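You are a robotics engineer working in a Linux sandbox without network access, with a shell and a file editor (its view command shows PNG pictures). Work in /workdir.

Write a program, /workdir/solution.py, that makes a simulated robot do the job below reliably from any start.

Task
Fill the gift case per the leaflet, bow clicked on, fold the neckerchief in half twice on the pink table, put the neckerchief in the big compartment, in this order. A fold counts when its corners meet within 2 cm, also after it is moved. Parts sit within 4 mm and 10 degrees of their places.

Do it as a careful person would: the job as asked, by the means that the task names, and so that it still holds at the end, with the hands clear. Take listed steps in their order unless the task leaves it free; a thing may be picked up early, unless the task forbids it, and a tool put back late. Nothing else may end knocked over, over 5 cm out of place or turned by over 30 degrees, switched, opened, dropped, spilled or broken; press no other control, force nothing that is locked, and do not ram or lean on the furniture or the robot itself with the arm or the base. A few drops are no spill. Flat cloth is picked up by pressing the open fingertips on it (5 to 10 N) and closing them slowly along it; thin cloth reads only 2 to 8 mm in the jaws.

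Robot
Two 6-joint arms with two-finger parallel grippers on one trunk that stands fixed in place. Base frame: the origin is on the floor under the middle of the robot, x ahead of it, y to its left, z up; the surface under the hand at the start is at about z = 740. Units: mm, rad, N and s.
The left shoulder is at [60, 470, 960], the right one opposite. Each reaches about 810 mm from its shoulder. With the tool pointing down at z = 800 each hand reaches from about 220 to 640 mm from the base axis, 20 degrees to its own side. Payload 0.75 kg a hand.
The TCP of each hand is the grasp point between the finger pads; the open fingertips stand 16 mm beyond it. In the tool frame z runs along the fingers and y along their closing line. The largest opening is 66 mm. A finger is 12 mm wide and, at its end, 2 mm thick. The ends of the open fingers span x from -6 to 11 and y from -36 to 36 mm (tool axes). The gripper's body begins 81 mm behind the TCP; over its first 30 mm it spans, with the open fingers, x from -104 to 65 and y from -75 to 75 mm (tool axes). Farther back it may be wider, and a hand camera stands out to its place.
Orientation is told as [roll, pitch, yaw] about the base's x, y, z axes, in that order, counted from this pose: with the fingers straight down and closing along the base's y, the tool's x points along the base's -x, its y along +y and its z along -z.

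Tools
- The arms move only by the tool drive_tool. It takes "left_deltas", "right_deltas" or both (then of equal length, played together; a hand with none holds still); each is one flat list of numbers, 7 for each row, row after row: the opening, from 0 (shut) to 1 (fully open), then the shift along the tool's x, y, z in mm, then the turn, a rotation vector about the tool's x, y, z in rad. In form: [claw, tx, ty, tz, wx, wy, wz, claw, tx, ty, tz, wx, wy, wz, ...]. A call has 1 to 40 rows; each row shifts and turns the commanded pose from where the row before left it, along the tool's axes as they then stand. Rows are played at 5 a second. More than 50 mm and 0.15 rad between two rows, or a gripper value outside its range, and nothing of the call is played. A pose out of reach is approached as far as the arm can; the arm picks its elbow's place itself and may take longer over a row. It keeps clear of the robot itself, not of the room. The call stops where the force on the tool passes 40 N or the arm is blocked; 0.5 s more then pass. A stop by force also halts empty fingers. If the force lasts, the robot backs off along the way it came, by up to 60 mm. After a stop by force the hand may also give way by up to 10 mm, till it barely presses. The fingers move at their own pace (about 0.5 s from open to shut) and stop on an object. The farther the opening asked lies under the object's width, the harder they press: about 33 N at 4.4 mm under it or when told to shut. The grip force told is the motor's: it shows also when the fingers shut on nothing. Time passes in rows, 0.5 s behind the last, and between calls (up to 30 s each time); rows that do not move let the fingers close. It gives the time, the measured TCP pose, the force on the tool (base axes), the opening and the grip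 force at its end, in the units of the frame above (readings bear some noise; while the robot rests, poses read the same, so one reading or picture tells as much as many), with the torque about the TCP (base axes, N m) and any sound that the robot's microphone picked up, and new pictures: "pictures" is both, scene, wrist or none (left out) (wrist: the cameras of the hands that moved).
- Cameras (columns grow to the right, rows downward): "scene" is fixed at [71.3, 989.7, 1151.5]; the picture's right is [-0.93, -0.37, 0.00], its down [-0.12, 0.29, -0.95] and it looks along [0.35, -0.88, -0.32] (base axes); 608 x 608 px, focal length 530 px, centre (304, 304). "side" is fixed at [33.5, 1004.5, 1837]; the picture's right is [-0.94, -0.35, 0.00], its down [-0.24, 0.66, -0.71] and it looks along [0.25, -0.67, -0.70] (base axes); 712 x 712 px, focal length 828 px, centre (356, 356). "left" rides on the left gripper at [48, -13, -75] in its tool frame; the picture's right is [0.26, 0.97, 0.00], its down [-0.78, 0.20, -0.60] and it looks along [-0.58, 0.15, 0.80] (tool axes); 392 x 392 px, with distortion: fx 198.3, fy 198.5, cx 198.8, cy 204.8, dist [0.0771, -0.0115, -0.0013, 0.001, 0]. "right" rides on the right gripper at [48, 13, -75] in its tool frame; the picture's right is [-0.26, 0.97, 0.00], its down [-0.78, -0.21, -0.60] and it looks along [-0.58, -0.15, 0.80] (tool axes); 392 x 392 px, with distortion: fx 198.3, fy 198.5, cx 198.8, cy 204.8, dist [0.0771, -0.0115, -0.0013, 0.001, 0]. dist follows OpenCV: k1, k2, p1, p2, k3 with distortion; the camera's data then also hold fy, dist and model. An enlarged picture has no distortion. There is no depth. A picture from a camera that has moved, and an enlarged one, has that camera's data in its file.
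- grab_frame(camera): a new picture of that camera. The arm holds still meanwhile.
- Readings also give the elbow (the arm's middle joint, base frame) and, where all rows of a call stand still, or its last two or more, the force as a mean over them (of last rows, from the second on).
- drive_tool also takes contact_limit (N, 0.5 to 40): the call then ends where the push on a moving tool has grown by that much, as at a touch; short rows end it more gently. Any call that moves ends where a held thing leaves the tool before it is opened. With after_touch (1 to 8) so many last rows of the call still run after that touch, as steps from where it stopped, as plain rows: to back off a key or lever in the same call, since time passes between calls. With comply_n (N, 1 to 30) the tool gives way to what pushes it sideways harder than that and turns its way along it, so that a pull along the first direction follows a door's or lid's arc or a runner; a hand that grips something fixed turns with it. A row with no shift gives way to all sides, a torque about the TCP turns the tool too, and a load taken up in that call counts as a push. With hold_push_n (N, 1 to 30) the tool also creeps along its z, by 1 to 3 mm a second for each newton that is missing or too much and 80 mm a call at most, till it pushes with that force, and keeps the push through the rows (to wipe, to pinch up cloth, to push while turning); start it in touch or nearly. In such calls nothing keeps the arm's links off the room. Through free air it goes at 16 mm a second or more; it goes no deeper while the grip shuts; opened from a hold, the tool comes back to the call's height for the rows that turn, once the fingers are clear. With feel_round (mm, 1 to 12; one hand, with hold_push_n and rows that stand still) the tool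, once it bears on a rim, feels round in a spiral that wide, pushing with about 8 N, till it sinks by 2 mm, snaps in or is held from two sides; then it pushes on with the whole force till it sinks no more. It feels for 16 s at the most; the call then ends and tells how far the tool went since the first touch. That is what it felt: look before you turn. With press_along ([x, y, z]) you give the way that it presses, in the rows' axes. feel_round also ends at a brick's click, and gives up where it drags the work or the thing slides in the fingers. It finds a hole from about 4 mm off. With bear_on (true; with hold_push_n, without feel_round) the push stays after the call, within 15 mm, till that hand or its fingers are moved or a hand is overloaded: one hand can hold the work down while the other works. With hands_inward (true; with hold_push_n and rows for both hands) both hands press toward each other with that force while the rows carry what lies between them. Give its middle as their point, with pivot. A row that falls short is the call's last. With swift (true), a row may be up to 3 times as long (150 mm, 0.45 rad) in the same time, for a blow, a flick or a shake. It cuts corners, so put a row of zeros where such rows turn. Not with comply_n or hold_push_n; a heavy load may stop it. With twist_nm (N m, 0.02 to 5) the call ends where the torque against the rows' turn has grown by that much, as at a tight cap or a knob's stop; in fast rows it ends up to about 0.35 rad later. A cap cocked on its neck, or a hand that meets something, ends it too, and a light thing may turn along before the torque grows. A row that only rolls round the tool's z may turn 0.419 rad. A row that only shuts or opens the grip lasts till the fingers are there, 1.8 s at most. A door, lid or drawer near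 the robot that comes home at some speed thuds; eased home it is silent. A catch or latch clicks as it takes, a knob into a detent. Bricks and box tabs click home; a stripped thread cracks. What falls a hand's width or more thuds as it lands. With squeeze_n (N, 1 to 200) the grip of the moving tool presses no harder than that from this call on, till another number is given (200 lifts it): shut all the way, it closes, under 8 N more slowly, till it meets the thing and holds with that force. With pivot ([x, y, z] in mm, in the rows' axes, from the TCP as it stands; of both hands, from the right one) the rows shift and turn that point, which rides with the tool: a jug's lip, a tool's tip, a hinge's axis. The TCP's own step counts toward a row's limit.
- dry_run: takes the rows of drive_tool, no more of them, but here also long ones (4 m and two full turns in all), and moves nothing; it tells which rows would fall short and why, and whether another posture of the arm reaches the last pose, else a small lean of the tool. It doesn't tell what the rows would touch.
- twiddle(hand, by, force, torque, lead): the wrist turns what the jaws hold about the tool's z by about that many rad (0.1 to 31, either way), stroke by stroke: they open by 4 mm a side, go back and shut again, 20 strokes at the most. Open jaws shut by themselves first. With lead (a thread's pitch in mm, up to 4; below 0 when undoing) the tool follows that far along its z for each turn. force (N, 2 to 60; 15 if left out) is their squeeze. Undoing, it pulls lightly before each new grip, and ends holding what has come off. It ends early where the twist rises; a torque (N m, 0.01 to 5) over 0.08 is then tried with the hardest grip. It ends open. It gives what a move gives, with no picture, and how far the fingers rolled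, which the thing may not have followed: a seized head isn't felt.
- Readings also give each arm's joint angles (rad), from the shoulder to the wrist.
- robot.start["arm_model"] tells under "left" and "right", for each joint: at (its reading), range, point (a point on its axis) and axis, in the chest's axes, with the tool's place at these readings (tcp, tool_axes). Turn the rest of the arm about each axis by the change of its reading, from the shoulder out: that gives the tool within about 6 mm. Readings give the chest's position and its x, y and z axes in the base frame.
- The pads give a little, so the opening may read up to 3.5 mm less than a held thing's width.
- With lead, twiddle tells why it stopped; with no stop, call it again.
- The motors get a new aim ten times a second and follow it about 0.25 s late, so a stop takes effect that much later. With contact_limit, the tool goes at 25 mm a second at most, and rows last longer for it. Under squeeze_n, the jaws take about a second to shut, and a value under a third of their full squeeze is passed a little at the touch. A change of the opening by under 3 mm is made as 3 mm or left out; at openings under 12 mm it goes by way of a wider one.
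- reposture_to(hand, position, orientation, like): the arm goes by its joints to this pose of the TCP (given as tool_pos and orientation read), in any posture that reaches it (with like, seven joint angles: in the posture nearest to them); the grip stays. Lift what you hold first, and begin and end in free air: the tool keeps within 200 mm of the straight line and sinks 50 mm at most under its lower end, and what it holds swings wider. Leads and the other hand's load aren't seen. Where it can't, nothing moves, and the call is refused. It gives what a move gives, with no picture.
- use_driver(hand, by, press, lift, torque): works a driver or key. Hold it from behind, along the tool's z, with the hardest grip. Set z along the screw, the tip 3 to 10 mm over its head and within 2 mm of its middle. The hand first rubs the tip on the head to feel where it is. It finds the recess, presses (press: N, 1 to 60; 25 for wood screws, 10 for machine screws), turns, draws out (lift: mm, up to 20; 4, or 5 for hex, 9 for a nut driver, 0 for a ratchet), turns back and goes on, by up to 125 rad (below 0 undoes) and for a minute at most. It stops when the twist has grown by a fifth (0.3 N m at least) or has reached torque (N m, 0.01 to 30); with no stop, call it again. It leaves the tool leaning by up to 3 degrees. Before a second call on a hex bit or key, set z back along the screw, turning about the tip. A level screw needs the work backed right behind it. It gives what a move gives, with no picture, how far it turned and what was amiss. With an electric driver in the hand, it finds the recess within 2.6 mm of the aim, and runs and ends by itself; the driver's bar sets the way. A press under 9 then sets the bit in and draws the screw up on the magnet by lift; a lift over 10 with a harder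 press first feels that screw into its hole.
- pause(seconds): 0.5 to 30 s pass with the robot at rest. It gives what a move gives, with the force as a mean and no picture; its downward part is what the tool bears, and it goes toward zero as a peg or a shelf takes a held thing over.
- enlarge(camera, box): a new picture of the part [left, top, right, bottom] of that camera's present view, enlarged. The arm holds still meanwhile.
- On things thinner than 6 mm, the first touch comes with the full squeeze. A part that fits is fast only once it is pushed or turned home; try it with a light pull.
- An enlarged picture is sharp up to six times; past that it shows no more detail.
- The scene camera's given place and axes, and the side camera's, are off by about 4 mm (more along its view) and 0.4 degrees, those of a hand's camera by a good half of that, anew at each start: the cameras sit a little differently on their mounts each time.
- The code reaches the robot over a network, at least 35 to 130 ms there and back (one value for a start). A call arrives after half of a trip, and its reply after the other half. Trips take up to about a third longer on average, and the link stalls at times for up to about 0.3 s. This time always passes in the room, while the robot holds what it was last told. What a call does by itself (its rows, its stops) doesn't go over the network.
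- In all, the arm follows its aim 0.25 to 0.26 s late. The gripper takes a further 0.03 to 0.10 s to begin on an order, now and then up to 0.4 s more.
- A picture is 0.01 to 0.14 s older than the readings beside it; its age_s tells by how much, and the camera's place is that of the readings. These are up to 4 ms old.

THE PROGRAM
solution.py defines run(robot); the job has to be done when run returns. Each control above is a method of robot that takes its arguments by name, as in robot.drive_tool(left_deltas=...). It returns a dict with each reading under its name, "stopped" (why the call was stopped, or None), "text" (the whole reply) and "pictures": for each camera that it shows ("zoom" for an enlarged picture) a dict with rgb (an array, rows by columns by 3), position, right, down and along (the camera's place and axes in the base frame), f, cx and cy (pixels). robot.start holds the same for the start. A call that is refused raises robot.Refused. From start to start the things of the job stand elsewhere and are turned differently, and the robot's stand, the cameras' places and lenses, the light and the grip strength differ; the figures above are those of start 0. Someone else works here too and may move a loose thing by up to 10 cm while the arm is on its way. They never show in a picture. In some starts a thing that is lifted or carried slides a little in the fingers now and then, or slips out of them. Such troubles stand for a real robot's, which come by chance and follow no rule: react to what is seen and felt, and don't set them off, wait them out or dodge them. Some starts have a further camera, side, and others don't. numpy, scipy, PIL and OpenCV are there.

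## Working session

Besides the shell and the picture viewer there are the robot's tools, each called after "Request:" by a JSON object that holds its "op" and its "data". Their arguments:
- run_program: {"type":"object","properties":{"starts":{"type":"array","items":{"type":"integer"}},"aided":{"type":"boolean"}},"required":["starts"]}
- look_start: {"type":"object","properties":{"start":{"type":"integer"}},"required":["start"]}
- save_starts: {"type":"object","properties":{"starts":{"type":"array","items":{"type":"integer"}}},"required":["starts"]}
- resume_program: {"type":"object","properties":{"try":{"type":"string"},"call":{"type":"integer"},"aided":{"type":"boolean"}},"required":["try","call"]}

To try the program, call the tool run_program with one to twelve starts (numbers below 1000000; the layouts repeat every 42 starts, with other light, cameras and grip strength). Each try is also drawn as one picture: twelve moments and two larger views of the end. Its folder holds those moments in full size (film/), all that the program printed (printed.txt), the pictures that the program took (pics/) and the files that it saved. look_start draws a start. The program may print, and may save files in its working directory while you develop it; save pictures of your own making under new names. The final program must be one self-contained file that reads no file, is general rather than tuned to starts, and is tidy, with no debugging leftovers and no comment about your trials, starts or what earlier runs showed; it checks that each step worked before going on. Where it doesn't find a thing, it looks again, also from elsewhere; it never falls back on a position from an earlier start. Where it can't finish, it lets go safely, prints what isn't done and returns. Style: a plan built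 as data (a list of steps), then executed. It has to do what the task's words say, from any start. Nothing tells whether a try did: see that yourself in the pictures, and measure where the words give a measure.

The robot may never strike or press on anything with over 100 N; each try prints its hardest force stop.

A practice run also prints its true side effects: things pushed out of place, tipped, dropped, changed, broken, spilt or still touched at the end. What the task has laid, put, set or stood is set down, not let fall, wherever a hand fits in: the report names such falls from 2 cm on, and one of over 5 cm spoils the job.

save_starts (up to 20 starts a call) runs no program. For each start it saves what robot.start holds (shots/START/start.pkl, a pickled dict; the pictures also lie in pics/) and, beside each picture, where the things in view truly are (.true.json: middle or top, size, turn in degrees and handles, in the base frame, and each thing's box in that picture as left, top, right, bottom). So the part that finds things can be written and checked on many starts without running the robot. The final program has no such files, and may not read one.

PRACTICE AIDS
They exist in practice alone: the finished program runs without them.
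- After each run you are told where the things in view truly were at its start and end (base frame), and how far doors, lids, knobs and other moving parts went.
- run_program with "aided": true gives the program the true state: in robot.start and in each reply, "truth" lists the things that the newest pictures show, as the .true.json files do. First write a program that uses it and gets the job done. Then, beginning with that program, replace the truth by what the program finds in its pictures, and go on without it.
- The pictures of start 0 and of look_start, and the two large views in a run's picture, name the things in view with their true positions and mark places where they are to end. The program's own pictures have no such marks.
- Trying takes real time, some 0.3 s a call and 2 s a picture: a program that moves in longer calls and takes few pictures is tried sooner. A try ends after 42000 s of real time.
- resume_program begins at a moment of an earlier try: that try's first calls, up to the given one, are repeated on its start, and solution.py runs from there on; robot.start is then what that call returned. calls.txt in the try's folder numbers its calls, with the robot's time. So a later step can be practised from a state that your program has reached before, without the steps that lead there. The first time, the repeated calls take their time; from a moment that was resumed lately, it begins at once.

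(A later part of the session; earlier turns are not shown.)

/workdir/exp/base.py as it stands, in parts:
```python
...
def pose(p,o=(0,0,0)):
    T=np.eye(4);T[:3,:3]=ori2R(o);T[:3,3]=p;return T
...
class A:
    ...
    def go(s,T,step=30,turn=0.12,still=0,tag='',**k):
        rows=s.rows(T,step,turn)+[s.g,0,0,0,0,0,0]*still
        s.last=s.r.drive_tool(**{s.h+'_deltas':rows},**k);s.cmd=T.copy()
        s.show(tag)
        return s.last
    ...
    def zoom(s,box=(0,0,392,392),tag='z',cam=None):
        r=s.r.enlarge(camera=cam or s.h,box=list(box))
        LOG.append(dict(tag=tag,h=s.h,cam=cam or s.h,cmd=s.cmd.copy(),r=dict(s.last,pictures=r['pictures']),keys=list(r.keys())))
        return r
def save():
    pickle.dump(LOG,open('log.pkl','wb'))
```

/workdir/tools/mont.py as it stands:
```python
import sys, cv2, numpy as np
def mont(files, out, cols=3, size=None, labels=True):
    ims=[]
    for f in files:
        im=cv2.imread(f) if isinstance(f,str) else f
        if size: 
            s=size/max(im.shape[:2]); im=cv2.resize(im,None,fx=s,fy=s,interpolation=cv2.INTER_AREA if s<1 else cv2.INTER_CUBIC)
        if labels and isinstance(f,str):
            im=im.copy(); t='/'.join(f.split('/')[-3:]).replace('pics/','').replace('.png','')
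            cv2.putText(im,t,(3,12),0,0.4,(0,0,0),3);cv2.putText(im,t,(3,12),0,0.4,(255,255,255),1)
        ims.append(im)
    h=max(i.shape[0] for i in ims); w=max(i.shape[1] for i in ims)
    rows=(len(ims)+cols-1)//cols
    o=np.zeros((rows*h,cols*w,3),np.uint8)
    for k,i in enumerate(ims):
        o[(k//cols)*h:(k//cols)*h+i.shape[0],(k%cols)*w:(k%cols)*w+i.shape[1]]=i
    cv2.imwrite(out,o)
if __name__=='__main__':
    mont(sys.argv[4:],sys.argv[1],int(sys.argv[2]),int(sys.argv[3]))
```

View /workdir/tmp/a.png

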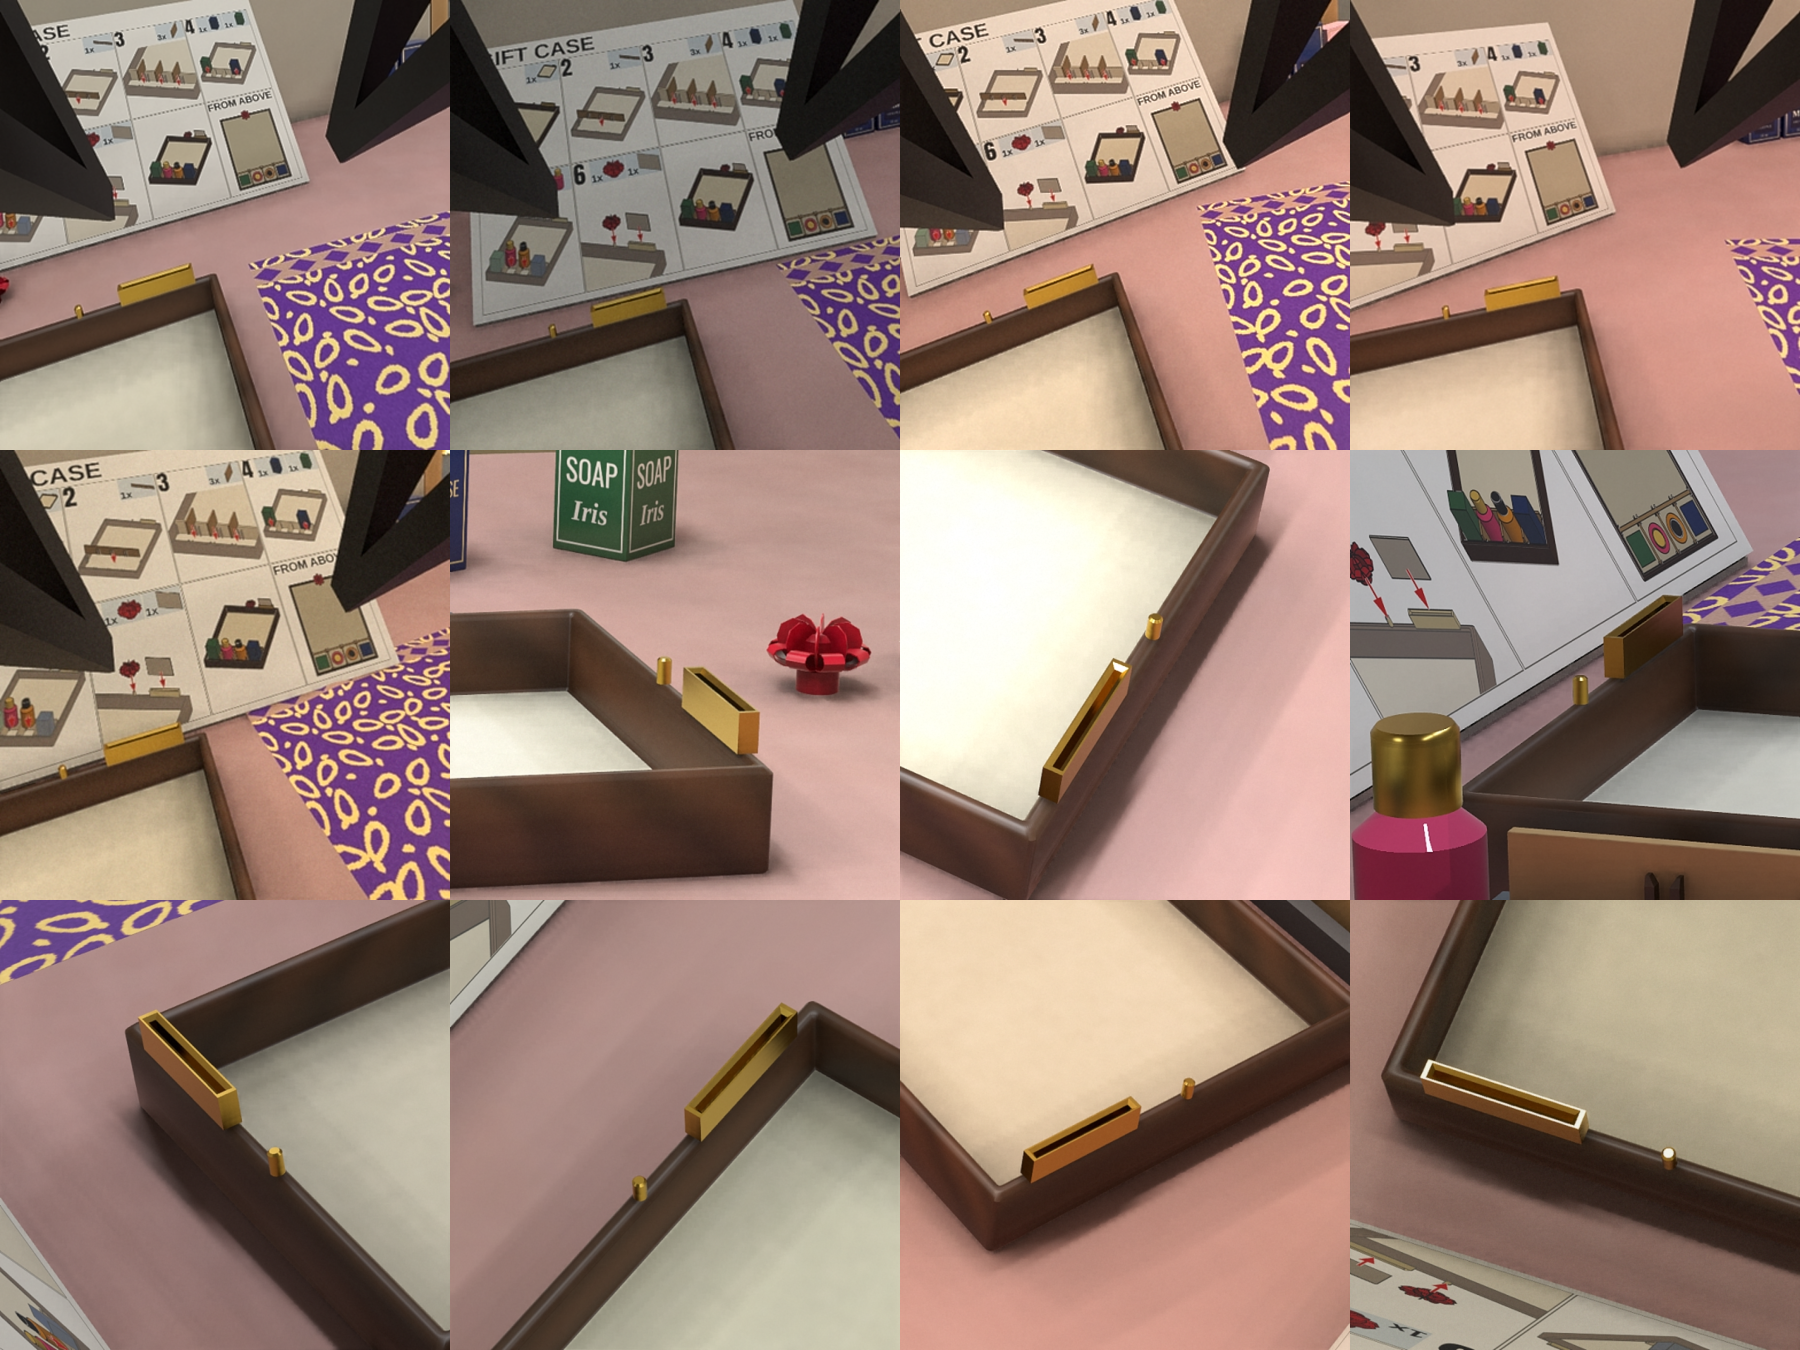

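```bash
cd /workdir && cat > tmp/k.py <<'EOF'
import pickle,numpy as np
from scipy.spatial.transform import Rotation as Rot
np.set_printoptions(precision=3,suppress=True,linewidth=160)
def zero(m):
    P=np.array(m['point'],float)+[0,0,960];A=np.array(m['axis'],float);tcp=np.array(m['tcp'])+[0,0,960];R=np.array(m['tool_axes']).T
    for i in [6,5,4,3,1,0]:
        Q=Rot.from_rotvec(-A[i]/np.linalg.norm(A[i])*m['at'][i]).as_matrix()
        P[i+1:]=(P[i+1:]-P[i])@Q.T+P[i];A[i+1:]=A[i+1:]@Q.T;tcp=Q@(tcp-P[i])+P[i];R=Q@R
    return P,A,tcp,R
for s in (0,1,13):
    st=pickle.load(open(f'shots/{s}/start.pkl','rb'))
    for h in ('left','right'):
        P,A,tcp,R=zero(st['arm_model'][h])
        if s==0: print(np.c_[P,A]);print(R)
        print(s,h,tcp,P[3],P[5],st['chest position'])
EOF
python3 tmp/k.py; cat shots/17/pics/000_right.true.json | python3 -c "import json,sys; print([t for t in json.load(sys.stdin)['things'] if 'leaf' in t['name']])"; grep -ho '"name": "[^"]*"' shots/*/pics/*.true.json | sort | uniq -c;  grep -h -o '{"name": "gift case leaflet[^}]*}' shots/*/pics/*.true.json
```

```text
[[  60.     470.     911.9      0.       0.      -1.   ]
 [  60.     470.     960.      -0.       1.       0.   ]
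 [  60.     470.     960.       0.       0.       0.   ]
 [ 119.53   470.001 1260.051   -0.       1.       0.   ]
 [ 119.618  470.01  1460.038   -0.       0.      -1.   ]
 [ 119.563  470.014 1560.022   -0.       1.       0.   ]
 [ 119.567  469.98  1664.739    0.       0.      -1.   ]]
[[ 1.     0.001 -0.001]
 [-0.001  1.    -0.   ]
 [ 0.001 -0.     1.   ]]
0 left [ 119.444  469.943 1759.753] [ 119.53   470.001 1260.051] [ 119.563  470.014 1560.022] [0.1, 0.0, 960.1]
[[  60.    -470.     912.       0.       0.       1.   ]
 [  60.    -470.     960.      -0.       1.       0.   ]
 [  60.    -470.     960.       0.       0.       0.   ]
 [ 119.485 -469.995 1260.039   -0.       1.      -0.   ]
 [ 119.519 -469.954 1460.074   -0.      -0.       1.   ]
 [ 119.533 -469.962 1560.052   -0.       1.       0.   ]
 [ 119.492 -469.962 1664.769   -0.      -0.       1.   ]]
[[ 1.    -0.001 -0.001]
 [ 0.001  1.    -0.   ]
 [ 0.001  0.     1.   ]]
0 right [ 119.39  -469.975 1759.784] [ 119.485 -469.995 1260.039] [ 119.533 -469.962 1560.052] [0.1, 0.0, 960.1]
1 left [ 119.415  470.011 1759.684] [ 119.563  469.97  1260.018] [ 119.569  470.037 1559.964] [-0.0, 0.1, 960.0]
1 right [ 119.413 -469.956 1759.768] [ 119.47  -469.995 1260.01 ] [ 119.486 -470.006 1560.037] [-0.0, 0.1, 960.0]
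13 left [ 119.434  470.072 1759.717] [ 119.522  469.951 1259.994] [ 119.52   469.942 1559.992] [-0.2, -0.1, 960.0]
13 right [ 119.488 -469.967 1759.762] [ 119.51  -469.987 1259.98 ] [ 119.574 -470.035 1560.023] [-0.2, -0.1, 960.0]
[{'name': 'gift case leaflet', 'centre': [695.0, -72.0, 873.0], 'size': [420.0, 193.0, 265.0], 'yaw': -89.0, 'tilt': 0, 'foot_top_z': [740.0, 1005.0], 'box': [125, 221, 412, 417]}]
     80 "name": "amber oil bottle"
     80 "name": "big compartment"
     16 "name": "gift case leaflet"
     80 "name": "gift case"
     80 "name": "greeting card"
     80 "name": "incense box"
     80 "name": "long divider"
     80 "name": "neckerchief"
     80 "name": "pink table"
     80 "name": "red bow"
     80 "name": "rose water bottle"
    240 "name": "short divider"
     80 "name": "soap box"
{"name": "gift case leaflet", "centre": [750.0, 93.0, 873.0], "size": [420.0, 193.0, 265.0], "yaw": -73.0, "tilt": 0, "foot_top_z": [740.0, 1005.0], "box": [-11, 185, 182, 391]}
{"name": "gift case leaflet", "centre": [750.0, 93.0, 873.0], "size": [420.0, 193.0, 265.0], "yaw": -73.0, "tilt": 0, "foot_top_z": [740.0, 1005.0], "box": [202, 219, 412, 417]}
{"name": "gift case leaflet", "centre": [750.0, 93.0, 873.0], "size": [420.0, 193.0, 265.0], "yaw": -73.0, "tilt": 0, "foot_top_z": [740.0, 1005.0], "box": [415, 191, 608, 371]}
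{"name": "gift case leaflet", "centre": [750.0, 93.0, 873.0], "size": [420.0, 193.0, 265.0], "yaw": -73.0, "tilt": 0, "foot_top_z": [740.0, 1005.0], "box": [501, 344, 698, 498]}
{"name": "gift case leaflet", "centre": [695.0, -72.0, 873.0], "size": [420.0, 193.0, 265.0], "yaw": -89.0, "tilt": 0, "foot_top_z": [740.0, 1005.0], "box": [-11, 230, 101, 384]}
{"name": "gift case leaflet", "centre": [695.0, -72.0, 873.0], "size": [420.0, 193.0, 265.0], "yaw": -89.0, "tilt": 0, "foot_top_z": [740.0, 1005.0], "box": [125, 221, 412, 417]}
{"name": "gift case leaflet", "centre": [695.0, -72.0, 873.0], "size": [420.0, 193.0, 265.0], "yaw": -89.0, "tilt": 0, "foot_top_z": [740.0, 1005.0], "box": [101, 129, 325, 361]}
{"name": "gift case leaflet", "centre": [695.0, -72.0, 873.0], "size": [420.0, 193.0, 265.0], "yaw": -89.0, "tilt": 0, "foot_top_z": [740.0, 1005.0], "box": [0, 431, 361, 640]}
{"name": "gift case leaflet", "centre": [720.0, 29.0, 873.0], "size": [420.0, 193.0, 265.0], "yaw": -92.0, "tilt": 0, "foot_top_z": [740.0, 1005.0], "box": [-12, 195, 146, 411]}
{"name": "gift case leaflet", "centre": [720.0, 29.0, 873.0], "size": [420.0, 193.0, 265.0], "yaw": -92.0, "tilt": 0, "foot_top_z": [740.0, 1005.0], "box": [180, 218, 411, 397]}
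{"name": "gift case leaflet", "centre": [720.0, 29.0, 873.0], "size": [420.0, 193.0, 265.0], "yaw": -92.0, "tilt": 0, "foot_top_z": [740.0, 1005.0], "box": [68, 202, 244, 369]}
{"name": "gift case leaflet", "centre": [720.0, 29.0, 873.0], "size": [420.0, 193.0, 265.0], "yaw": -92.0, "tilt": 0, "foot_top_z": [740.0, 1005.0], "box": [429, 107, 638, 343]}
{"name": "gift case leaflet", "centre": [721.0, -24.0, 873.0], "size": [420.0, 193.0, 265.0], "yaw": -98.0, "tilt": 0, "foot_top_z": [740.0, 1005.0], "box": [-13, 221, 117, 416]}
{"name": "gift case leaflet", "centre": [721.0, -24.0, 873.0], "size": [420.0, 193.0, 265.0], "yaw": -98.0, "tilt": 0, "foot_top_z": [740.0, 1005.0], "box": [139, 226, 410, 414]}
{"name": "gift case leaflet", "centre": [721.0, -24.0, 873.0], "size": [420.0, 193.0, 265.0], "yaw": -98.0, "tilt": 0, "foot_top_z": [740.0, 1005.0], "box": [59, 179, 262, 363]}
{"name": "gift case leaflet", "centre": [721.0, -24.0, 873.0], "size": [420.0, 193.0, 265.0], "yaw": -98.0, "tilt": 0, "foot_top_z": [740.0, 1005.0], "box": [81, 118, 310, 363]}
```

```bash
cd /workdir && mkdir -p src && cat > tools/core0.py <<'EOF'
import numpy as np, cv2, pickle, itertools
from scipy.spatial import ConvexHull
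from scipy.spatial.transform import Rotation as Rot
np.set_printoptions(precision=2,suppress=True,linewidth=170)
def frame(p=(0,0,0),r=(0,0,0)):
    T=np.eye(4);T[:3,:3]=cv2.Rodrigues(np.array(r,float))[0];T[:3,3]=p;return T
inv=np.linalg.inv
def app(T,P): return np.asarray(P)@T[:3,:3].T+T[:3,3]
class View:
    def __init__(s,p):
        s.rgb=np.asarray(p['rgb']);s.img=cv2.GaussianBlur(s.rgb.astype(np.float32),(0,0),0.7)
        s.f=np.array([p['f'],p.get('fy',p['f'])]);s.c=np.array([p['cx'],p['cy']])-0.5;s.k=np.array(p.get('dist',np.zeros(5)))
        u,_,v=np.linalg.svd(np.array([p['right'],p['down'],p['along']]).T)
        s.T=np.eye(4);s.T[:3,:3]=u@v;s.T[:3,3]=p['position'];s.W=s.rgb.shape[0]
    def px(s,P):
        z=np.maximum(P[:,2],1e-3);x=P[:,0]/z;y=P[:,1]/z;r=np.minimum(x*x+y*y,3);k=s.k
        g=1+k[0]*r+k[1]*r*r
        return np.c_[x*g+2*k[2]*x*y+k[3]*(r+2*x*x),y*g+k[2]*(r+2*y*y)+2*k[3]*x*y]*s.f+s.c
    def rays(s,uv):
        n=(np.asarray(uv,float)-s.c)/s.f
        if s.k.any(): n=cv2.undistortPoints(n.reshape(-1,1,2),np.eye(3),s.k).reshape(-1,2)
        return np.c_[n,np.ones(len(n))]
def box(x,y,z): return np.array(list(itertools.product(x,y,z)),float)
def rbox(x,y,z,r):
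    out=[]
    for a in np.radians([0,22.5,45,67.5,90]):
        for b in np.radians([0,45,90]):
            if a>1.57 and b>0: continue
            dx=r*(1-np.cos(a)*np.cos(b));dy=r*(1-np.cos(a)*np.sin(b));dz=r*(1-np.sin(a))
            out.append(box((x[0]+dx,x[1]-dx),(y[0]+dy,y[1]-dy),(z[1]-dz,)+((z[0],) if a==0 else ())))
    return np.vstack(out)
def lathe(prof,at=(0,0),n=20):
    a=np.arange(n)*2*np.pi/n
    return np.vstack([np.c_[at[0]+r*np.cos(a),at[1]+r*np.sin(a),np.full(n,z)] for r,z in prof])
class Body:
    def __init__(s,solids):
        s.V=np.vstack([p for p,m in solids]);s.mat=np.array([m for p,m in solids]);pl=[];E=[];st=[];v0=0
        for k,(p,m) in enumerate(solids):
            h=ConvexHull(p);_,first,idx=np.unique(np.round(h.equations,5)+0.0,axis=0,return_index=True,return_inverse=True)
            idx=idx.ravel()+len(pl);st.append(len(pl));pl+=list(h.equations[first])
            for a,nb in enumerate(h.neighbors):
                for j,b in enumerate(nb):
                    if idx[a]<idx[b]: E.append([*(np.delete(h.simplices[a],j)+v0),idx[a],idx[b],k])
            v0+=len(p)
        s.pl=np.array(pl);s.E=np.array(E);s.st=np.array(st)
    def cast(s,o,d):
        den=d@s.pl[:,:3].T;den[np.abs(den)<1e-12]=1e-12;t=-(s.pl[:,:3]@o+s.pl[:,3])/den
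        a=np.maximum.reduceat(np.where(den<0,t,-np.inf),s.st,1);b=np.minimum.reduceat(np.where(den>0,t,np.inf),s.st,1)
        a=np.where((a<b)&(a>0),a,np.inf);k=a.argmin(1)
        return a[np.arange(len(k)),k],k
def cast(v,C,scene,uv):
    d=v.rays(uv);best=np.full(len(d),np.inf);bi=np.full(len(d),-1);si=bi.copy();mat=np.full(len(d),'none',dtype='U10')
    for i,(b,T) in enumerate(scene):
        M=inv(T)@C;t,k=b.cast(M[:3,3],d@M[:3,:3].T);m=t<best
        best[m]=t[m];bi[m]=i;si[m]=k[m];mat[m]=b.mat[k[m]]
    return best,bi,si,mat
COL=dict(table=(185,135,125),wood=(65,40,28),cream=(205,198,165),gold=(190,140,40),rack=(78,76,76),ply=(150,108,58),rib=(50,32,24),card=(215,200,170),finger=(25,23,22),green=(50,85,50),blue=(35,40,75),rose=(170,30,70),amber=(190,105,15),black=(35,32,30),red=(150,15,25))
def samples(v,C,scene,which,step=6,same=False,dl=1.0):
    out=[]
    for i in which:
        b,T=scene[i];M=inv(C)@T;o=inv(M)[:3,3];fr=b.pl[:,:3]@o+b.pl[:,3]>0
        E=b.E[fr[b.E[:,2]]!=fr[b.E[:,3]]];A=app(M,b.V[E[:,0]]);B=app(M,b.V[E[:,1]])
        L=np.linalg.norm(A-B,axis=1)*v.f[0]/np.linalg.norm((A+B)/2,axis=1)/step;cs=np.r_[0,np.cumsum(L)]
        u=np.arange(0.5,cs[-1]);e=np.searchsorted(cs,u)-1;t=((u-cs[e])/L[e])[:,None]
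        P=A[e]*(1-t)+B[e]*t;uv=v.px(P);ok=(P[:,2]>20)&(uv>4).all(1)&(uv<v.W-5).all(1)
        e,t,P,uv=e[ok],t[ok],P[ok],uv[ok]
        if not len(e): continue
        d=B[e]-A[e];d=v.px(P+0.01*d/np.linalg.norm(d,axis=1)[:,None])-uv;n=np.c_[-d[:,1],d[:,0]];n/=np.linalg.norm(n,axis=1)[:,None]+1e-12
        z1,b1,s1,m1=cast(v,C,scene,uv-dl*n);z2,b2,s2,m2=cast(v,C,scene,uv+dl*n)
        i1=(b1==i)&(s1==E[e,4]);i2=(b2==i)&(s2==E[e,4])
        n[i2]*=-1;mi=np.where(i2,m2,m1);mo=np.where(i2,m1,m2);zo=np.where(i2,z1,z2)
        ok=(i1!=i2)&((mi!=mo)|same)&(zo>P[:,2]-3-8*P[:,2]/v.f[0])&np.isin(mo,list(COL))&np.isin(mi,list(COL))
        out.append(dict(body=np.full(ok.sum(),i),ia=E[e,0][ok],ib=E[e,1][ok],t=t[ok],uv=uv[ok],n=n[ok],mi=mi[ok],mo=mo[ok],sol=E[e,4][ok]))
    if not out: return None
    S={k:np.concatenate([o[k] for o in out]) for k in out[0]}
    return S if len(S['uv']) else None
def profile(v,S,R):
    s=np.arange(-R-1,R+2);g=(S['uv'][:,None]+s[None,:,None]*S['n'][:,None]).astype(np.float32)
    tn=np.c_[-S['n'][:,1],S['n'][:,0]][:,None].astype(np.float32)
    return sum(cv2.remap(v.img,g+k*tn,None,cv2.INTER_LINEAR,borderMode=cv2.BORDER_REPLICATE) for k in(-1,0,1))/3
def strength(v,S,R):
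    I=profile(v,S,R);G=(I[:,2:]-I[:,:-2])/2
    D=np.array([COL[m] for m in S['mo']],float)-np.array([COL[m] for m in S['mi']]);D/=np.linalg.norm(D,axis=1)[:,None]
    return np.einsum('nsc,nc->ns',G,D)
def match(v,S,R):
    g=strength(v,S,R);s=np.arange(-R,R+1)
    k=(g*np.exp(-0.5*(s/(0.8*R))**2))[:,1:-1].argmax(1)+1;r=np.arange(len(k))
    for _ in range(2): k=np.clip(k+(g[r,k+1]>g[r,k]).astype(int)-(g[r,k-1]>g[r,k]),1,2*R-1)
    a,b,c=g[r,k-1],g[r,k],g[r,k+1]
    return k-R+np.clip(0.5*(a-c)/np.minimum(a-2*b+c,-1e-6),-1,1),np.clip(b/15,0,1)*(b>3)
def pts(S,Vs,Ts):
    P=np.zeros((len(S['t']),3))
    for i in np.unique(S['body']):
        m=S['body']==i;P[m]=app(Ts[i],Vs[i][S['ia'][m]]*(1-S['t'][m])+Vs[i][S['ib'][m]]*S['t'][m])
    return P
def draw(v,S,sc=1,col=(0,255,0),im=None):
    if im is None: im=cv2.resize(v.rgb[...,::-1],None,fx=sc,fy=sc,interpolation=cv2.INTER_CUBIC)
    if S is not None:
        for u in S['uv']: cv2.circle(im,tuple(np.round(((u+0.5)*sc-0.5)*16).astype(int)),10,col,-1,cv2.LINE_AA,4)
    return im
def register(v,C,scene,which,sp=4,sr=0.01,ranges=(30,15,8,4,3),step=8):
    """camera pose by edges"""
    C0=C.copy();x=np.zeros(6);sig=np.r_[[sp]*3,[sr]*3]
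    mk=lambda x:C0@frame(x[:3],x[3:])
    for it,R in enumerate(ranges):
        S=samples(v,mk(x),scene,which,step)
        if S is None: return C,None,9
        P=pts(S,[b.V for b,T in scene],[T for b,T in scene])
        if it==0:
            g=np.clip(strength(v,S,int(R*1.5)+1)/12,0,1);g=cv2.dilate(g,np.ones((1,5)));sh=np.array(list(itertools.product(range(-R,R+1,2),repeat=2)))
            k=np.round(sh@S['n'].T).astype(int)+int(R*1.5)+1;b=sh[g[np.arange(len(P)),k].sum(1).argmax()]
            mid=S['uv'].mean(0);r1,r0=v.rays([mid+b,mid]);x[3:]=np.cross(r1,r0)/np.linalg.norm(r0)/np.linalg.norm(r1);continue
        off,w=match(v,S,R)
        J=np.array([((v.px(app(inv(mk(x+e*sig*1e-3)),P))-S['uv'])*S['n']).sum(1)*1e3 for e in np.eye(6)]).T
        d=np.zeros(6)
        for sc in (R,R/2,R/3,R/4,R/4):
            r=off-J@d;W=w/(1+(r/sc)**2)**2
            d=np.linalg.solve(J.T@(W[:,None]*J)+np.eye(6),J.T@(W*off)-x/sig)
        x+=d*sig
    return mk(x),S,np.median(np.abs(r))
EOF
cat > tools/geo.py <<'EOF'
import sys;sys.path.insert(0,'tools')
from core0 import *
from mont import mont
D=dict(ox=142.,oy=107.,ix=136.,iy=101.,H=36.,fl=6.,r=2.,pinx=139.,piny=0.,pinr=2.5,pinh=46.,cx0=135.,cx1=143.,cy0=-92.,cy1=-32.,ch=50.,
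 lx=110.,ly0=141.,ly1=173.,lh=20.,sx0=-167.,sx1=-93.,sy0=200.,sy1=340.,sh=20.)
def case(d):
    ox,oy,ix,iy,H,r=[d[k] for k in('ox','oy','ix','iy','H','r')]
    return [(box((-ix,ix),(-iy,iy),(1,d['fl'])),'cream'),(rbox((-ox,-ix),(-oy,oy),(0,H),r),'wood'),(rbox((ix,ox),(-oy,oy),(0,H),r),'wood'),(rbox((-ox,ox),(-oy,-iy),(0,H),r),'wood'),(rbox((-ox,ox),(iy,oy),(0,H),r),'wood'),
     (lathe([(d['pinr'],H),(d['pinr'],d['pinh'])],(d['pinx'],d['piny']),12),'gold'),(box((d['cx0'],d['cx1']),(d['cy0'],d['cy1']),(H,d['ch'])),'gold'),
     (box((-d['lx'],d['lx']),(d['ly0'],d['ly1']),(0,d['lh'])),'rack'),(box((d['sx0'],d['sx1']),(d['sy0'],d['sy1']),(0,d['sh'])),'rack')]
TABLE=(Body([(box((205,955),(-715,575),(700,740)),'table')]),np.eye(4))
def others(truth):
    out=[]
    for t in truth:
        if 'size' in t and 'centre' in t and t['name'] not in('gift case','gift case leaflet'):
            h=np.array(t['size'])/2+1
            out.append((Body([(box(*[(-a,a) for a in h]),'hide')]),frame(t['centre'],(0,0,np.radians(t['yaw'])))))
    return out
if __name__=='__main__':
    CT=frame((415,45,740));V=[]
    for s in (1,5,6,11,17):
        L=pickle.load(open(f'runs/004_start{s}/log.pkl','rb'));tr=pickle.load(open(f'runs/004_start{s}/log.pkl','rb'))
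        import json;ot=others(json.load(open(f'shots/{s}/pics/000_side.true.json'))['things'])
        for e in L:
            if e['tag'] in('case','pin','near','rack','lrack'):
                v=View(e['r']['pictures']['zoom']);V.append(dict(v=v,key=(s,e['cam']),tag=e['tag'],ot=ot))
    keys=sorted({e['key'] for e in V});cams={};B=Body(case(D))
    for e in V:
        if e['tag']=='case': cams[e['key']],S,m=register(e['v'],e['v'].T,[(B,CT),TABLE]+e['ot'],[0]);print(e['key'],m)
    names=list(D);N=len(names)
    for Rmm in (6,5,3,2,1.2,1):
        B=Body(case(D));Vd=[np.vstack([p for p,m in case(dict(D,**{k:D[k]+0.01}))]) for k in names];Js=[];offs=[];ws=[];scs=[];H0=np.zeros(N+6*len(keys));g0=H0.copy();H0[:N]=0.5
        for e in V:
            v=e['v'];C=cams[e['key']];S=samples(v,C,[(B,CT),TABLE]+e['ot'],[0],5);e['S']=S
            if S is None: continue
            P=pts(S,[B.V],[CT]);R=max(3,int(Rmm*v.f[0]/np.linalg.norm(C[:3,3]-P.mean(0))));off,w=match(v,S,R);J=np.zeros((len(P),len(H0)));k=N+6*keys.index(e['key'])
            res=lambda C,P:((v.px(app(inv(C),P))-S['uv'])*S['n']).sum(1)
            for i in range(N): J[:,i]=res(C,pts(S,[Vd[i]],[CT]))*100
            sig=np.r_[4,4,8,[0.007]*3];E=inv(v.T)@C;x=np.r_[E[:3,3],Rot.from_matrix(E[:3,:3]).as_rotvec()];H0[k:k+6]=4/sig**2;g0[k:k+6]=-4*x/sig**2
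            for i in range(6):
                x=np.zeros(6);x[i]=sig[i]*1e-3;J[:,k+i]=res(C@frame(x[:3],x[3:]),P)/x[i]
            Js.append(J);offs.append(off);ws.append(w);scs.append(np.full(len(w),R))
        J,off,w,sc=map(np.concatenate,(Js,offs,ws,scs));d=np.zeros(len(H0));H0[0]=1e5
        for f in (1,2,3,4,4,4):
            r=off-J@d;W=w/(1+(r*f/sc)**2)**2;d=np.linalg.solve(J.T@(W[:,None]*J)+np.diag(H0),J.T@(W*off)+g0)
        for i,k in enumerate(names): D[k]+=d[i]
        for i,k in enumerate(keys): cams[k]=cams[k]@frame(d[N+6*i:N+6*i+3],d[N+6*i+3:N+6*i+6])
        print(Rmm,np.median(np.abs(r)))
    print({k:round(float(x),2) for k,x in D.items()})
    for e in V:
        if e['tag']=='case': E=inv(e['v'].T)@cams[e['key']];print(e['key'],E[:3,3],np.degrees(Rot.from_matrix(E[:3,:3]).as_rotvec()))
    pickle.dump((D,cams),open('tmp/geo.pkl','wb'))
    mont([draw(e['v'],e['S']) for e in V if e['key'] in((6,'side'),(17,'side')) and e['tag'] in('pin','near','rack')],'tmp/a.png',3,600)
EOF
time python3 tools/geo.py
```

```text
(1, 'scene') 0.19792334403455747
(1, 'side') 0.5812072488999253
(5, 'scene') 0.3301163666066748
(5, 'side') 0.6828715030981962
(6, 'scene') 0.3611845563064057
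(6, 'side') 0.35046775634909866
(11, 'scene') 0.2037013041869497
(11, 'side') 0.4283517174001948
(17, 'scene') 0.3944813514094375
(17, 'side') 0.5809581833911468
6 0.49534162680151106
5 0.4303595252641033
3 0.3479627084208234
2 0.2746073061488178
1.2 0.2297864389317866
1 0.21460454385045447
{'ox': 142.0, 'oy': 106.72, 'ix': 135.18, 'iy': 100.34, 'H': 35.7, 'fl': 5.08, 'r': 2.59, 'pinx': 138.76, 'piny': 0.07, 'pinr': 2.51, 'pinh': 44.17, 'cx0': 135.23, 'cx1': 142.23, 'cy0': -88.94, 'cy1': -30.84, 'ch': 49.64, 'lx': 110.19, 'ly0': 139.2, 'ly1': 175.4, 'lh': 17.94, 'sx0': -164.38, 'sx1': -96.25, 'sy0': 204.3, 'sy1': 336.52, 'sh': 17.92}
(1, 'scene') [-5.52 -2.4  -1.24] [-0.02 -0.07 -0.6 ]
(1, 'side') [-0.48 -0.56  2.22] [0.08 0.06 0.01]
(5, 'scene') [-2.97  2.05 -8.75] [-0.14 -0.17  0.22]
(5, 'side') [-1.01  1.68 -4.46] [ 0.02  0.18 -0.05]
(6, 'scene') [ 4.98 -3.94  0.58] [-0.15  0.15  0.38]
(6, 'side') [ 3.83  0.03 -1.38] [ 0.01 -0.24 -0.08]
(11, 'scene') [-6.68  1.22 -2.08] [ 0.02  0.5  -0.11]
(11, 'side') [-0.76  2.94 -2.72] [-0.05 -0.24 -0.15]
(17, 'scene') [ 3.07 -0.59  2.07] [ 0.03 -0.2   0.37]
(17, 'side') [-2.37 -1.77  2.44] [ 0.06  0.01 -0.04]
real	0m11.118s
user	0m19.427s
sys	0m0.636s
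```

View /workdir/tmp/a.png

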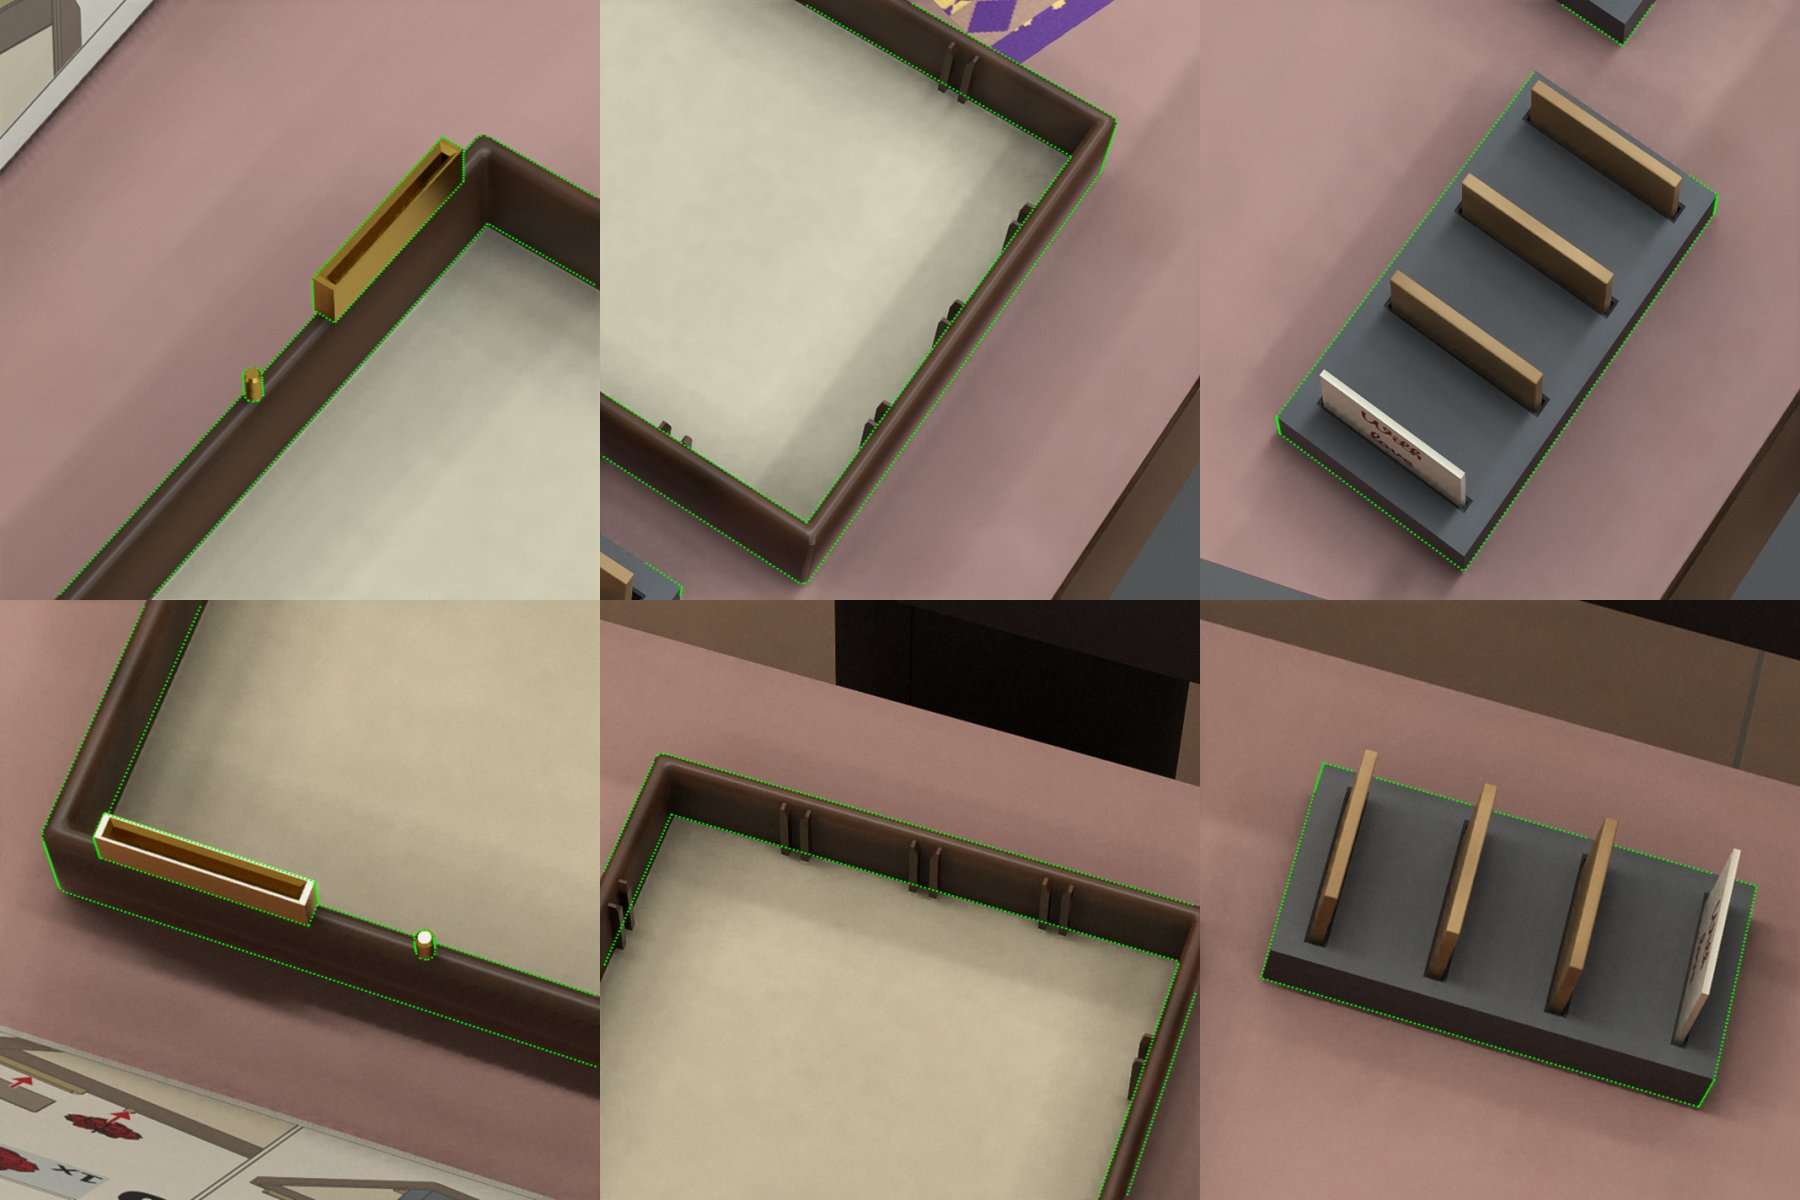

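```bash
cd /workdir && cat > tools/rect.py <<'EOF'
import sys;sys.path.insert(0,'tools')
from geo import *
import json
def rect(v,C,o,a,b,ra,rb,sc=8,grid=5):
    """plane o+a*u+b*w ; u right, w up"""
    u=np.arange(ra[0],ra[1],1/sc);w=np.arange(rb[1],rb[0],-1/sc);U,Wv=np.meshgrid(u,w)
    P=np.array(o)+U.reshape(-1,1)*np.array(a)+Wv.reshape(-1,1)*np.array(b)
    uv=v.px(app(inv(C),P)).reshape(*U.shape,2).astype(np.float32)
    im=cv2.remap(v.rgb[...,::-1].copy(),uv,None,cv2.INTER_CUBIC);im=(255*(im/255.)**0.6).astype(np.uint8)
    for x in range(int(np.ceil(ra[0]/grid))*grid,int(ra[1]),grid):
        for y in range(int(np.ceil(rb[0]/grid))*grid,int(rb[1]),grid):
            cv2.circle(im,(int((x-ra[0])*sc),int((rb[1]-y)*sc)),1,(0,255,0),-1)
            if y%(2*grid)==0: cv2.putText(im,str(y),(0,int((rb[1]-y)*sc)+4),0,0.4,(255,255,0),1)
        if x%(2*grid)==0: cv2.putText(im,str(x),(int((x-ra[0])*sc)-8,10),0,0.4,(255,255,0),1)
    return im
def load(f):
    p=json.load(open(f.replace('.png','.json')));p['rgb']=cv2.imread(f)[...,::-1];return View(p)
if __name__=='__main__':
    D,cams=pickle.load(open('tmp/geo.pkl','rb'))
    def get(s,cam,tag):
        return [View(e['r']['pictures']['zoom']) for e in pickle.load(open(f'runs/004_start{s}/log.pkl','rb')) if e['tag']==tag and e['cam']==cam][0],cams[(s,cam)]
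    a=rect(*get(17,'side','near'),(415-131,45,740),(0,1,0),(0,0,1),(-65,65),(0,40),10)
    b=rect(*get(6,'side','near'),(415,45-96,740),(1,0,0),(0,0,1),(-100,-60),(0,40),10)
    c=rect(*get(1,'scene','near'),(415,45+96,740),(1,0,0),(0,0,1),(-100,-60),(0,40),10)
    e=rect(*get(1,'scene','pin'),(650,154,740),(0.937,-0.348,0),(0,0,1),(-25,25),(-5,35),10)
    d=rect(*get(6,'scene','lrack'),(415,202+6.5,746),(1,0,0),(0,0,1),(-65,65),(0,40),10)
    f=rect(*get(17,'side','pin'),(415,45,790),(0,1,0),(1,0,0),(-100,30),(125,150),10)
    cv2.imwrite('tmp/a.png',np.vstack([a,np.hstack([b,c,e]),d,f]))
EOF
python3 tools/rect.py
```

```text
(no output)
```

View /workdir/tmp/a.png

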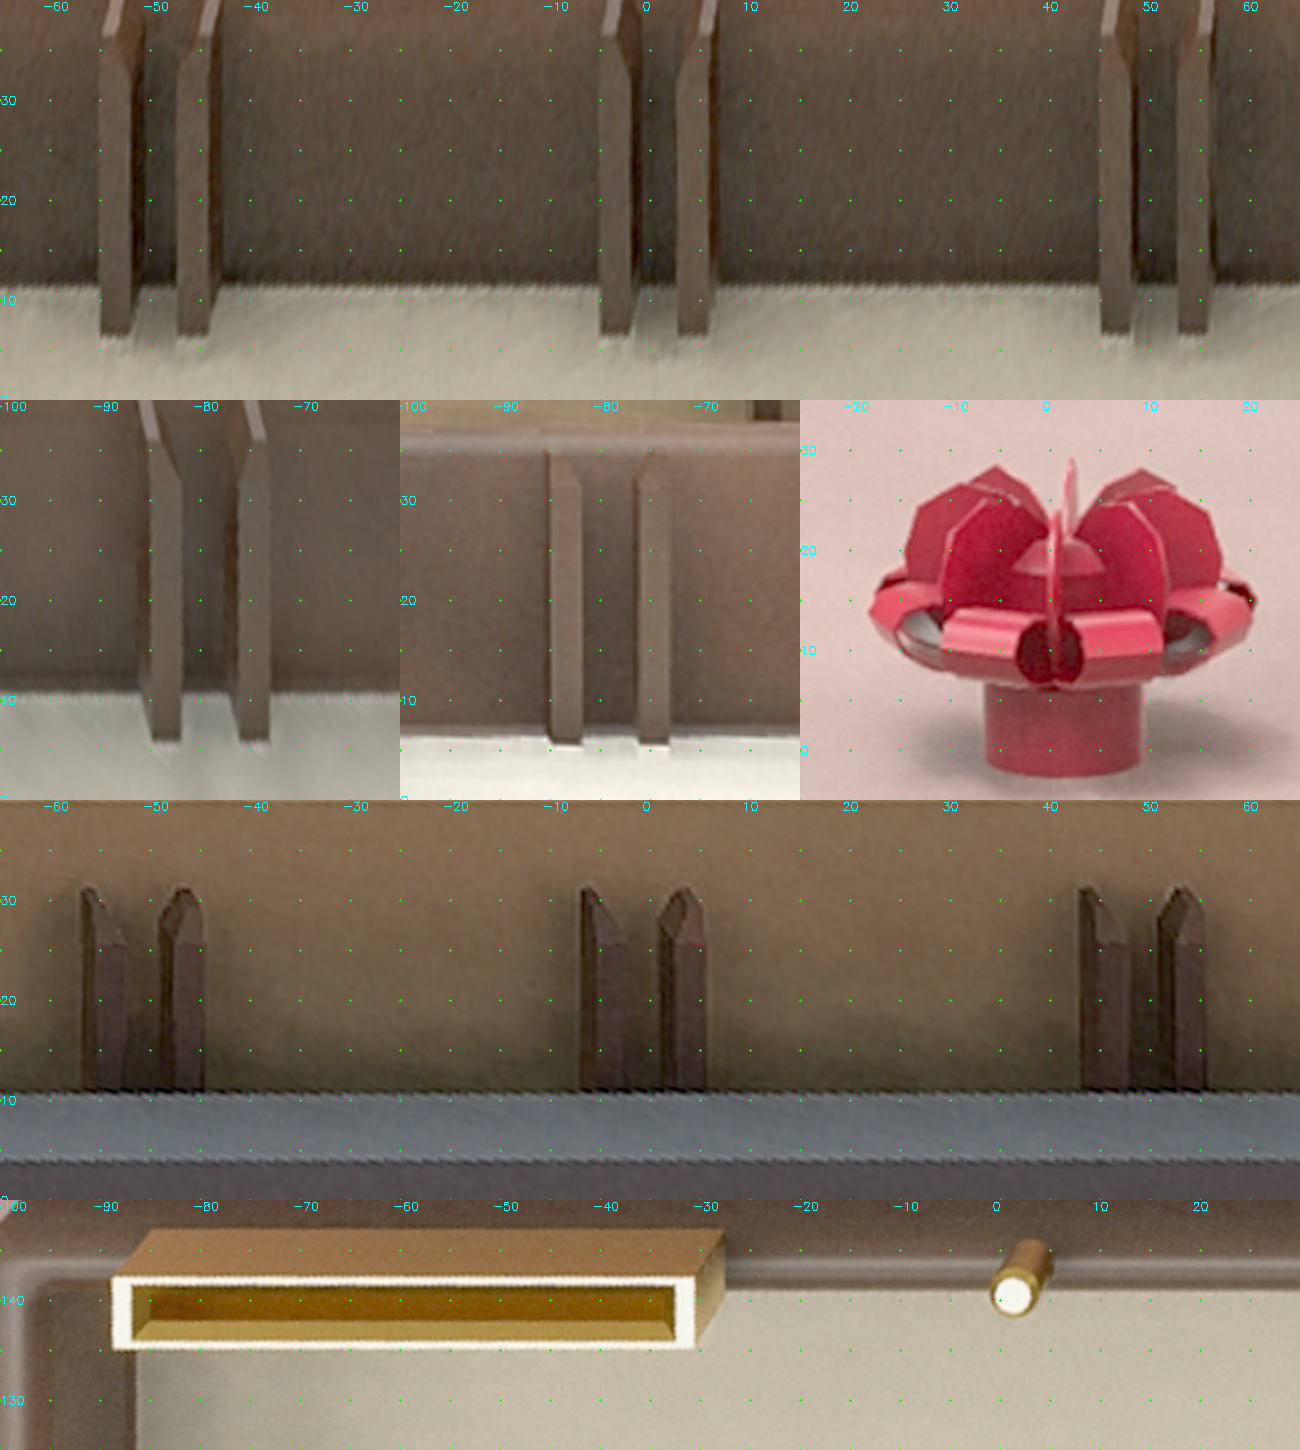

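```bash
cd /workdir && cat > exp/kin.py <<'EOF'
import numpy as np, cv2
SH={'left':np.array([60.,470,960]),'right':np.array([60.,-470,960])}
LINK=np.array([[0,0,0],[0,0,0],[59.5,0,300],[0,0,0],[0,0,300],[0,0,199.75]]);AX=np.eye(3)[[2,1,1,2,1,2]]
LO=np.array([-3.05,-1.81,0.3,-3.05,0.15,-3.05]);HI=np.array([3.05,1.22,3.1,3.05,2.19,3.05])
def fr(p=(0,0,0),r=(0,0,0)):
    T=np.eye(4);T[:3,:3]=cv2.Rodrigues(np.array(r,float))[0];T[:3,3]=p;return T
def chain(h,q):
    T=fr(SH[h]);out=[]
    for l,a,x in zip(LINK,AX,q): T=T@fr(l,a*x);out.append(T)
    return out
def fk(h,q): return chain(h,q)[-1]
def ik(h,T):
    w=T[:3,3]-199.75*T[:3,2]-SH[h];a=np.hypot(59.5,300);b=300;off=np.arctan2(59.5,300);d=np.linalg.norm(w)
    c=(d*d-a*a-b*b)/(2*a*b)
    if abs(c)>1: return None
    e=np.arccos(c);q0=np.arctan2(w[1],w[0]);q1=np.arctan2(np.hypot(w[0],w[1]),w[2])-np.arctan2(b*np.sin(e),a+b*c)-off;q2=e+off
    M=(fr(r=(0,0,q0))@fr(r=(0,q1+q2,0)))[:3,:3].T@T[:3,:3]
    return np.array([q0,q1,q2,np.arctan2(M[1,2],M[0,2]),np.arccos(np.clip(M[2,2],-1,1)),np.arctan2(M[2,1],-M[2,0])])
def okay(h,T,m=0.03):
    q=ik(h,T);return q is not None and (q>LO+m).all() and (q<HI-m).all()
def jac(h,q):
    C=chain(h,q);p=C[-1][:3,3];ax=np.array([T[:3,:3]@a for T,a in zip(C,AX)])
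    return np.c_[np.cross(ax,p-np.array([T[:3,3] for T in C])),ax].T
EOF
cat exp/base.py exp/kin.py > solution.py; cat >> solution.py <<'EOF'
import io,contextlib
def run(robot):
  with contextlib.redirect_stdout(open('out.txt','w')):
    L=A(robot,'left');R=A(robot,'right')
    cy=[t for t in robot.start['truth'] if t['name']=='gift case'][0]['centre'][1]
    rng=np.random.default_rng(1)
    R.go(pose([330,-450,1050]))
    for a,sg in((L,1),(R,-1)):
        a.go(pose([380,cy,900]),pictures='wrist')
        a.go(pose([380,cy,800],(0,0.3,0)),pictures='wrist')
        for g in (1,0.6,0.3,0.0,1):
            a.g=g;a.go(a.cmd,still=2,pictures='wrist',tag='fing');a.zoom((98,98,294,294),'fingz')
        a.go(pose([380,cy,900]),pictures='wrist')
        n=0
        while n<20:
            T=fr([rng.uniform(290,500),cy+rng.uniform(-80,80)+(rng.uniform(0,200) if sg>0 and n%3==0 else 0),rng.uniform(870,960)],(0,0,-sg*rng.uniform(-0.4,2.0)))@fr(r=(0,-rng.uniform(-0.1,0.5)*(n%2),0))@pose([0,0,0])
            if not okay(a.h,T,0.1): continue
            d=T[:3,:3]@[-0.3,0,0.95];p=T[:3,3]+d*(745-T[2,3])/d[2]
            if np.hypot(p[0]-415,p[1]-cy)>110: continue
            n+=1
            a.go(T,pictures='wrist',tag='pose')
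            if n%4==0:
                for dd in([10,0,0],[-10,0,0],[0,10,0],[0,-10,0],[0,0,12],[0,0,-12]):
                    a.go(fr(dd)@T);a.go(T,step=4,pictures='wrist',tag='dith')
        a.go(pose([330,sg*450,1050]))
    save()
EOF
```

```text
(no output)
```

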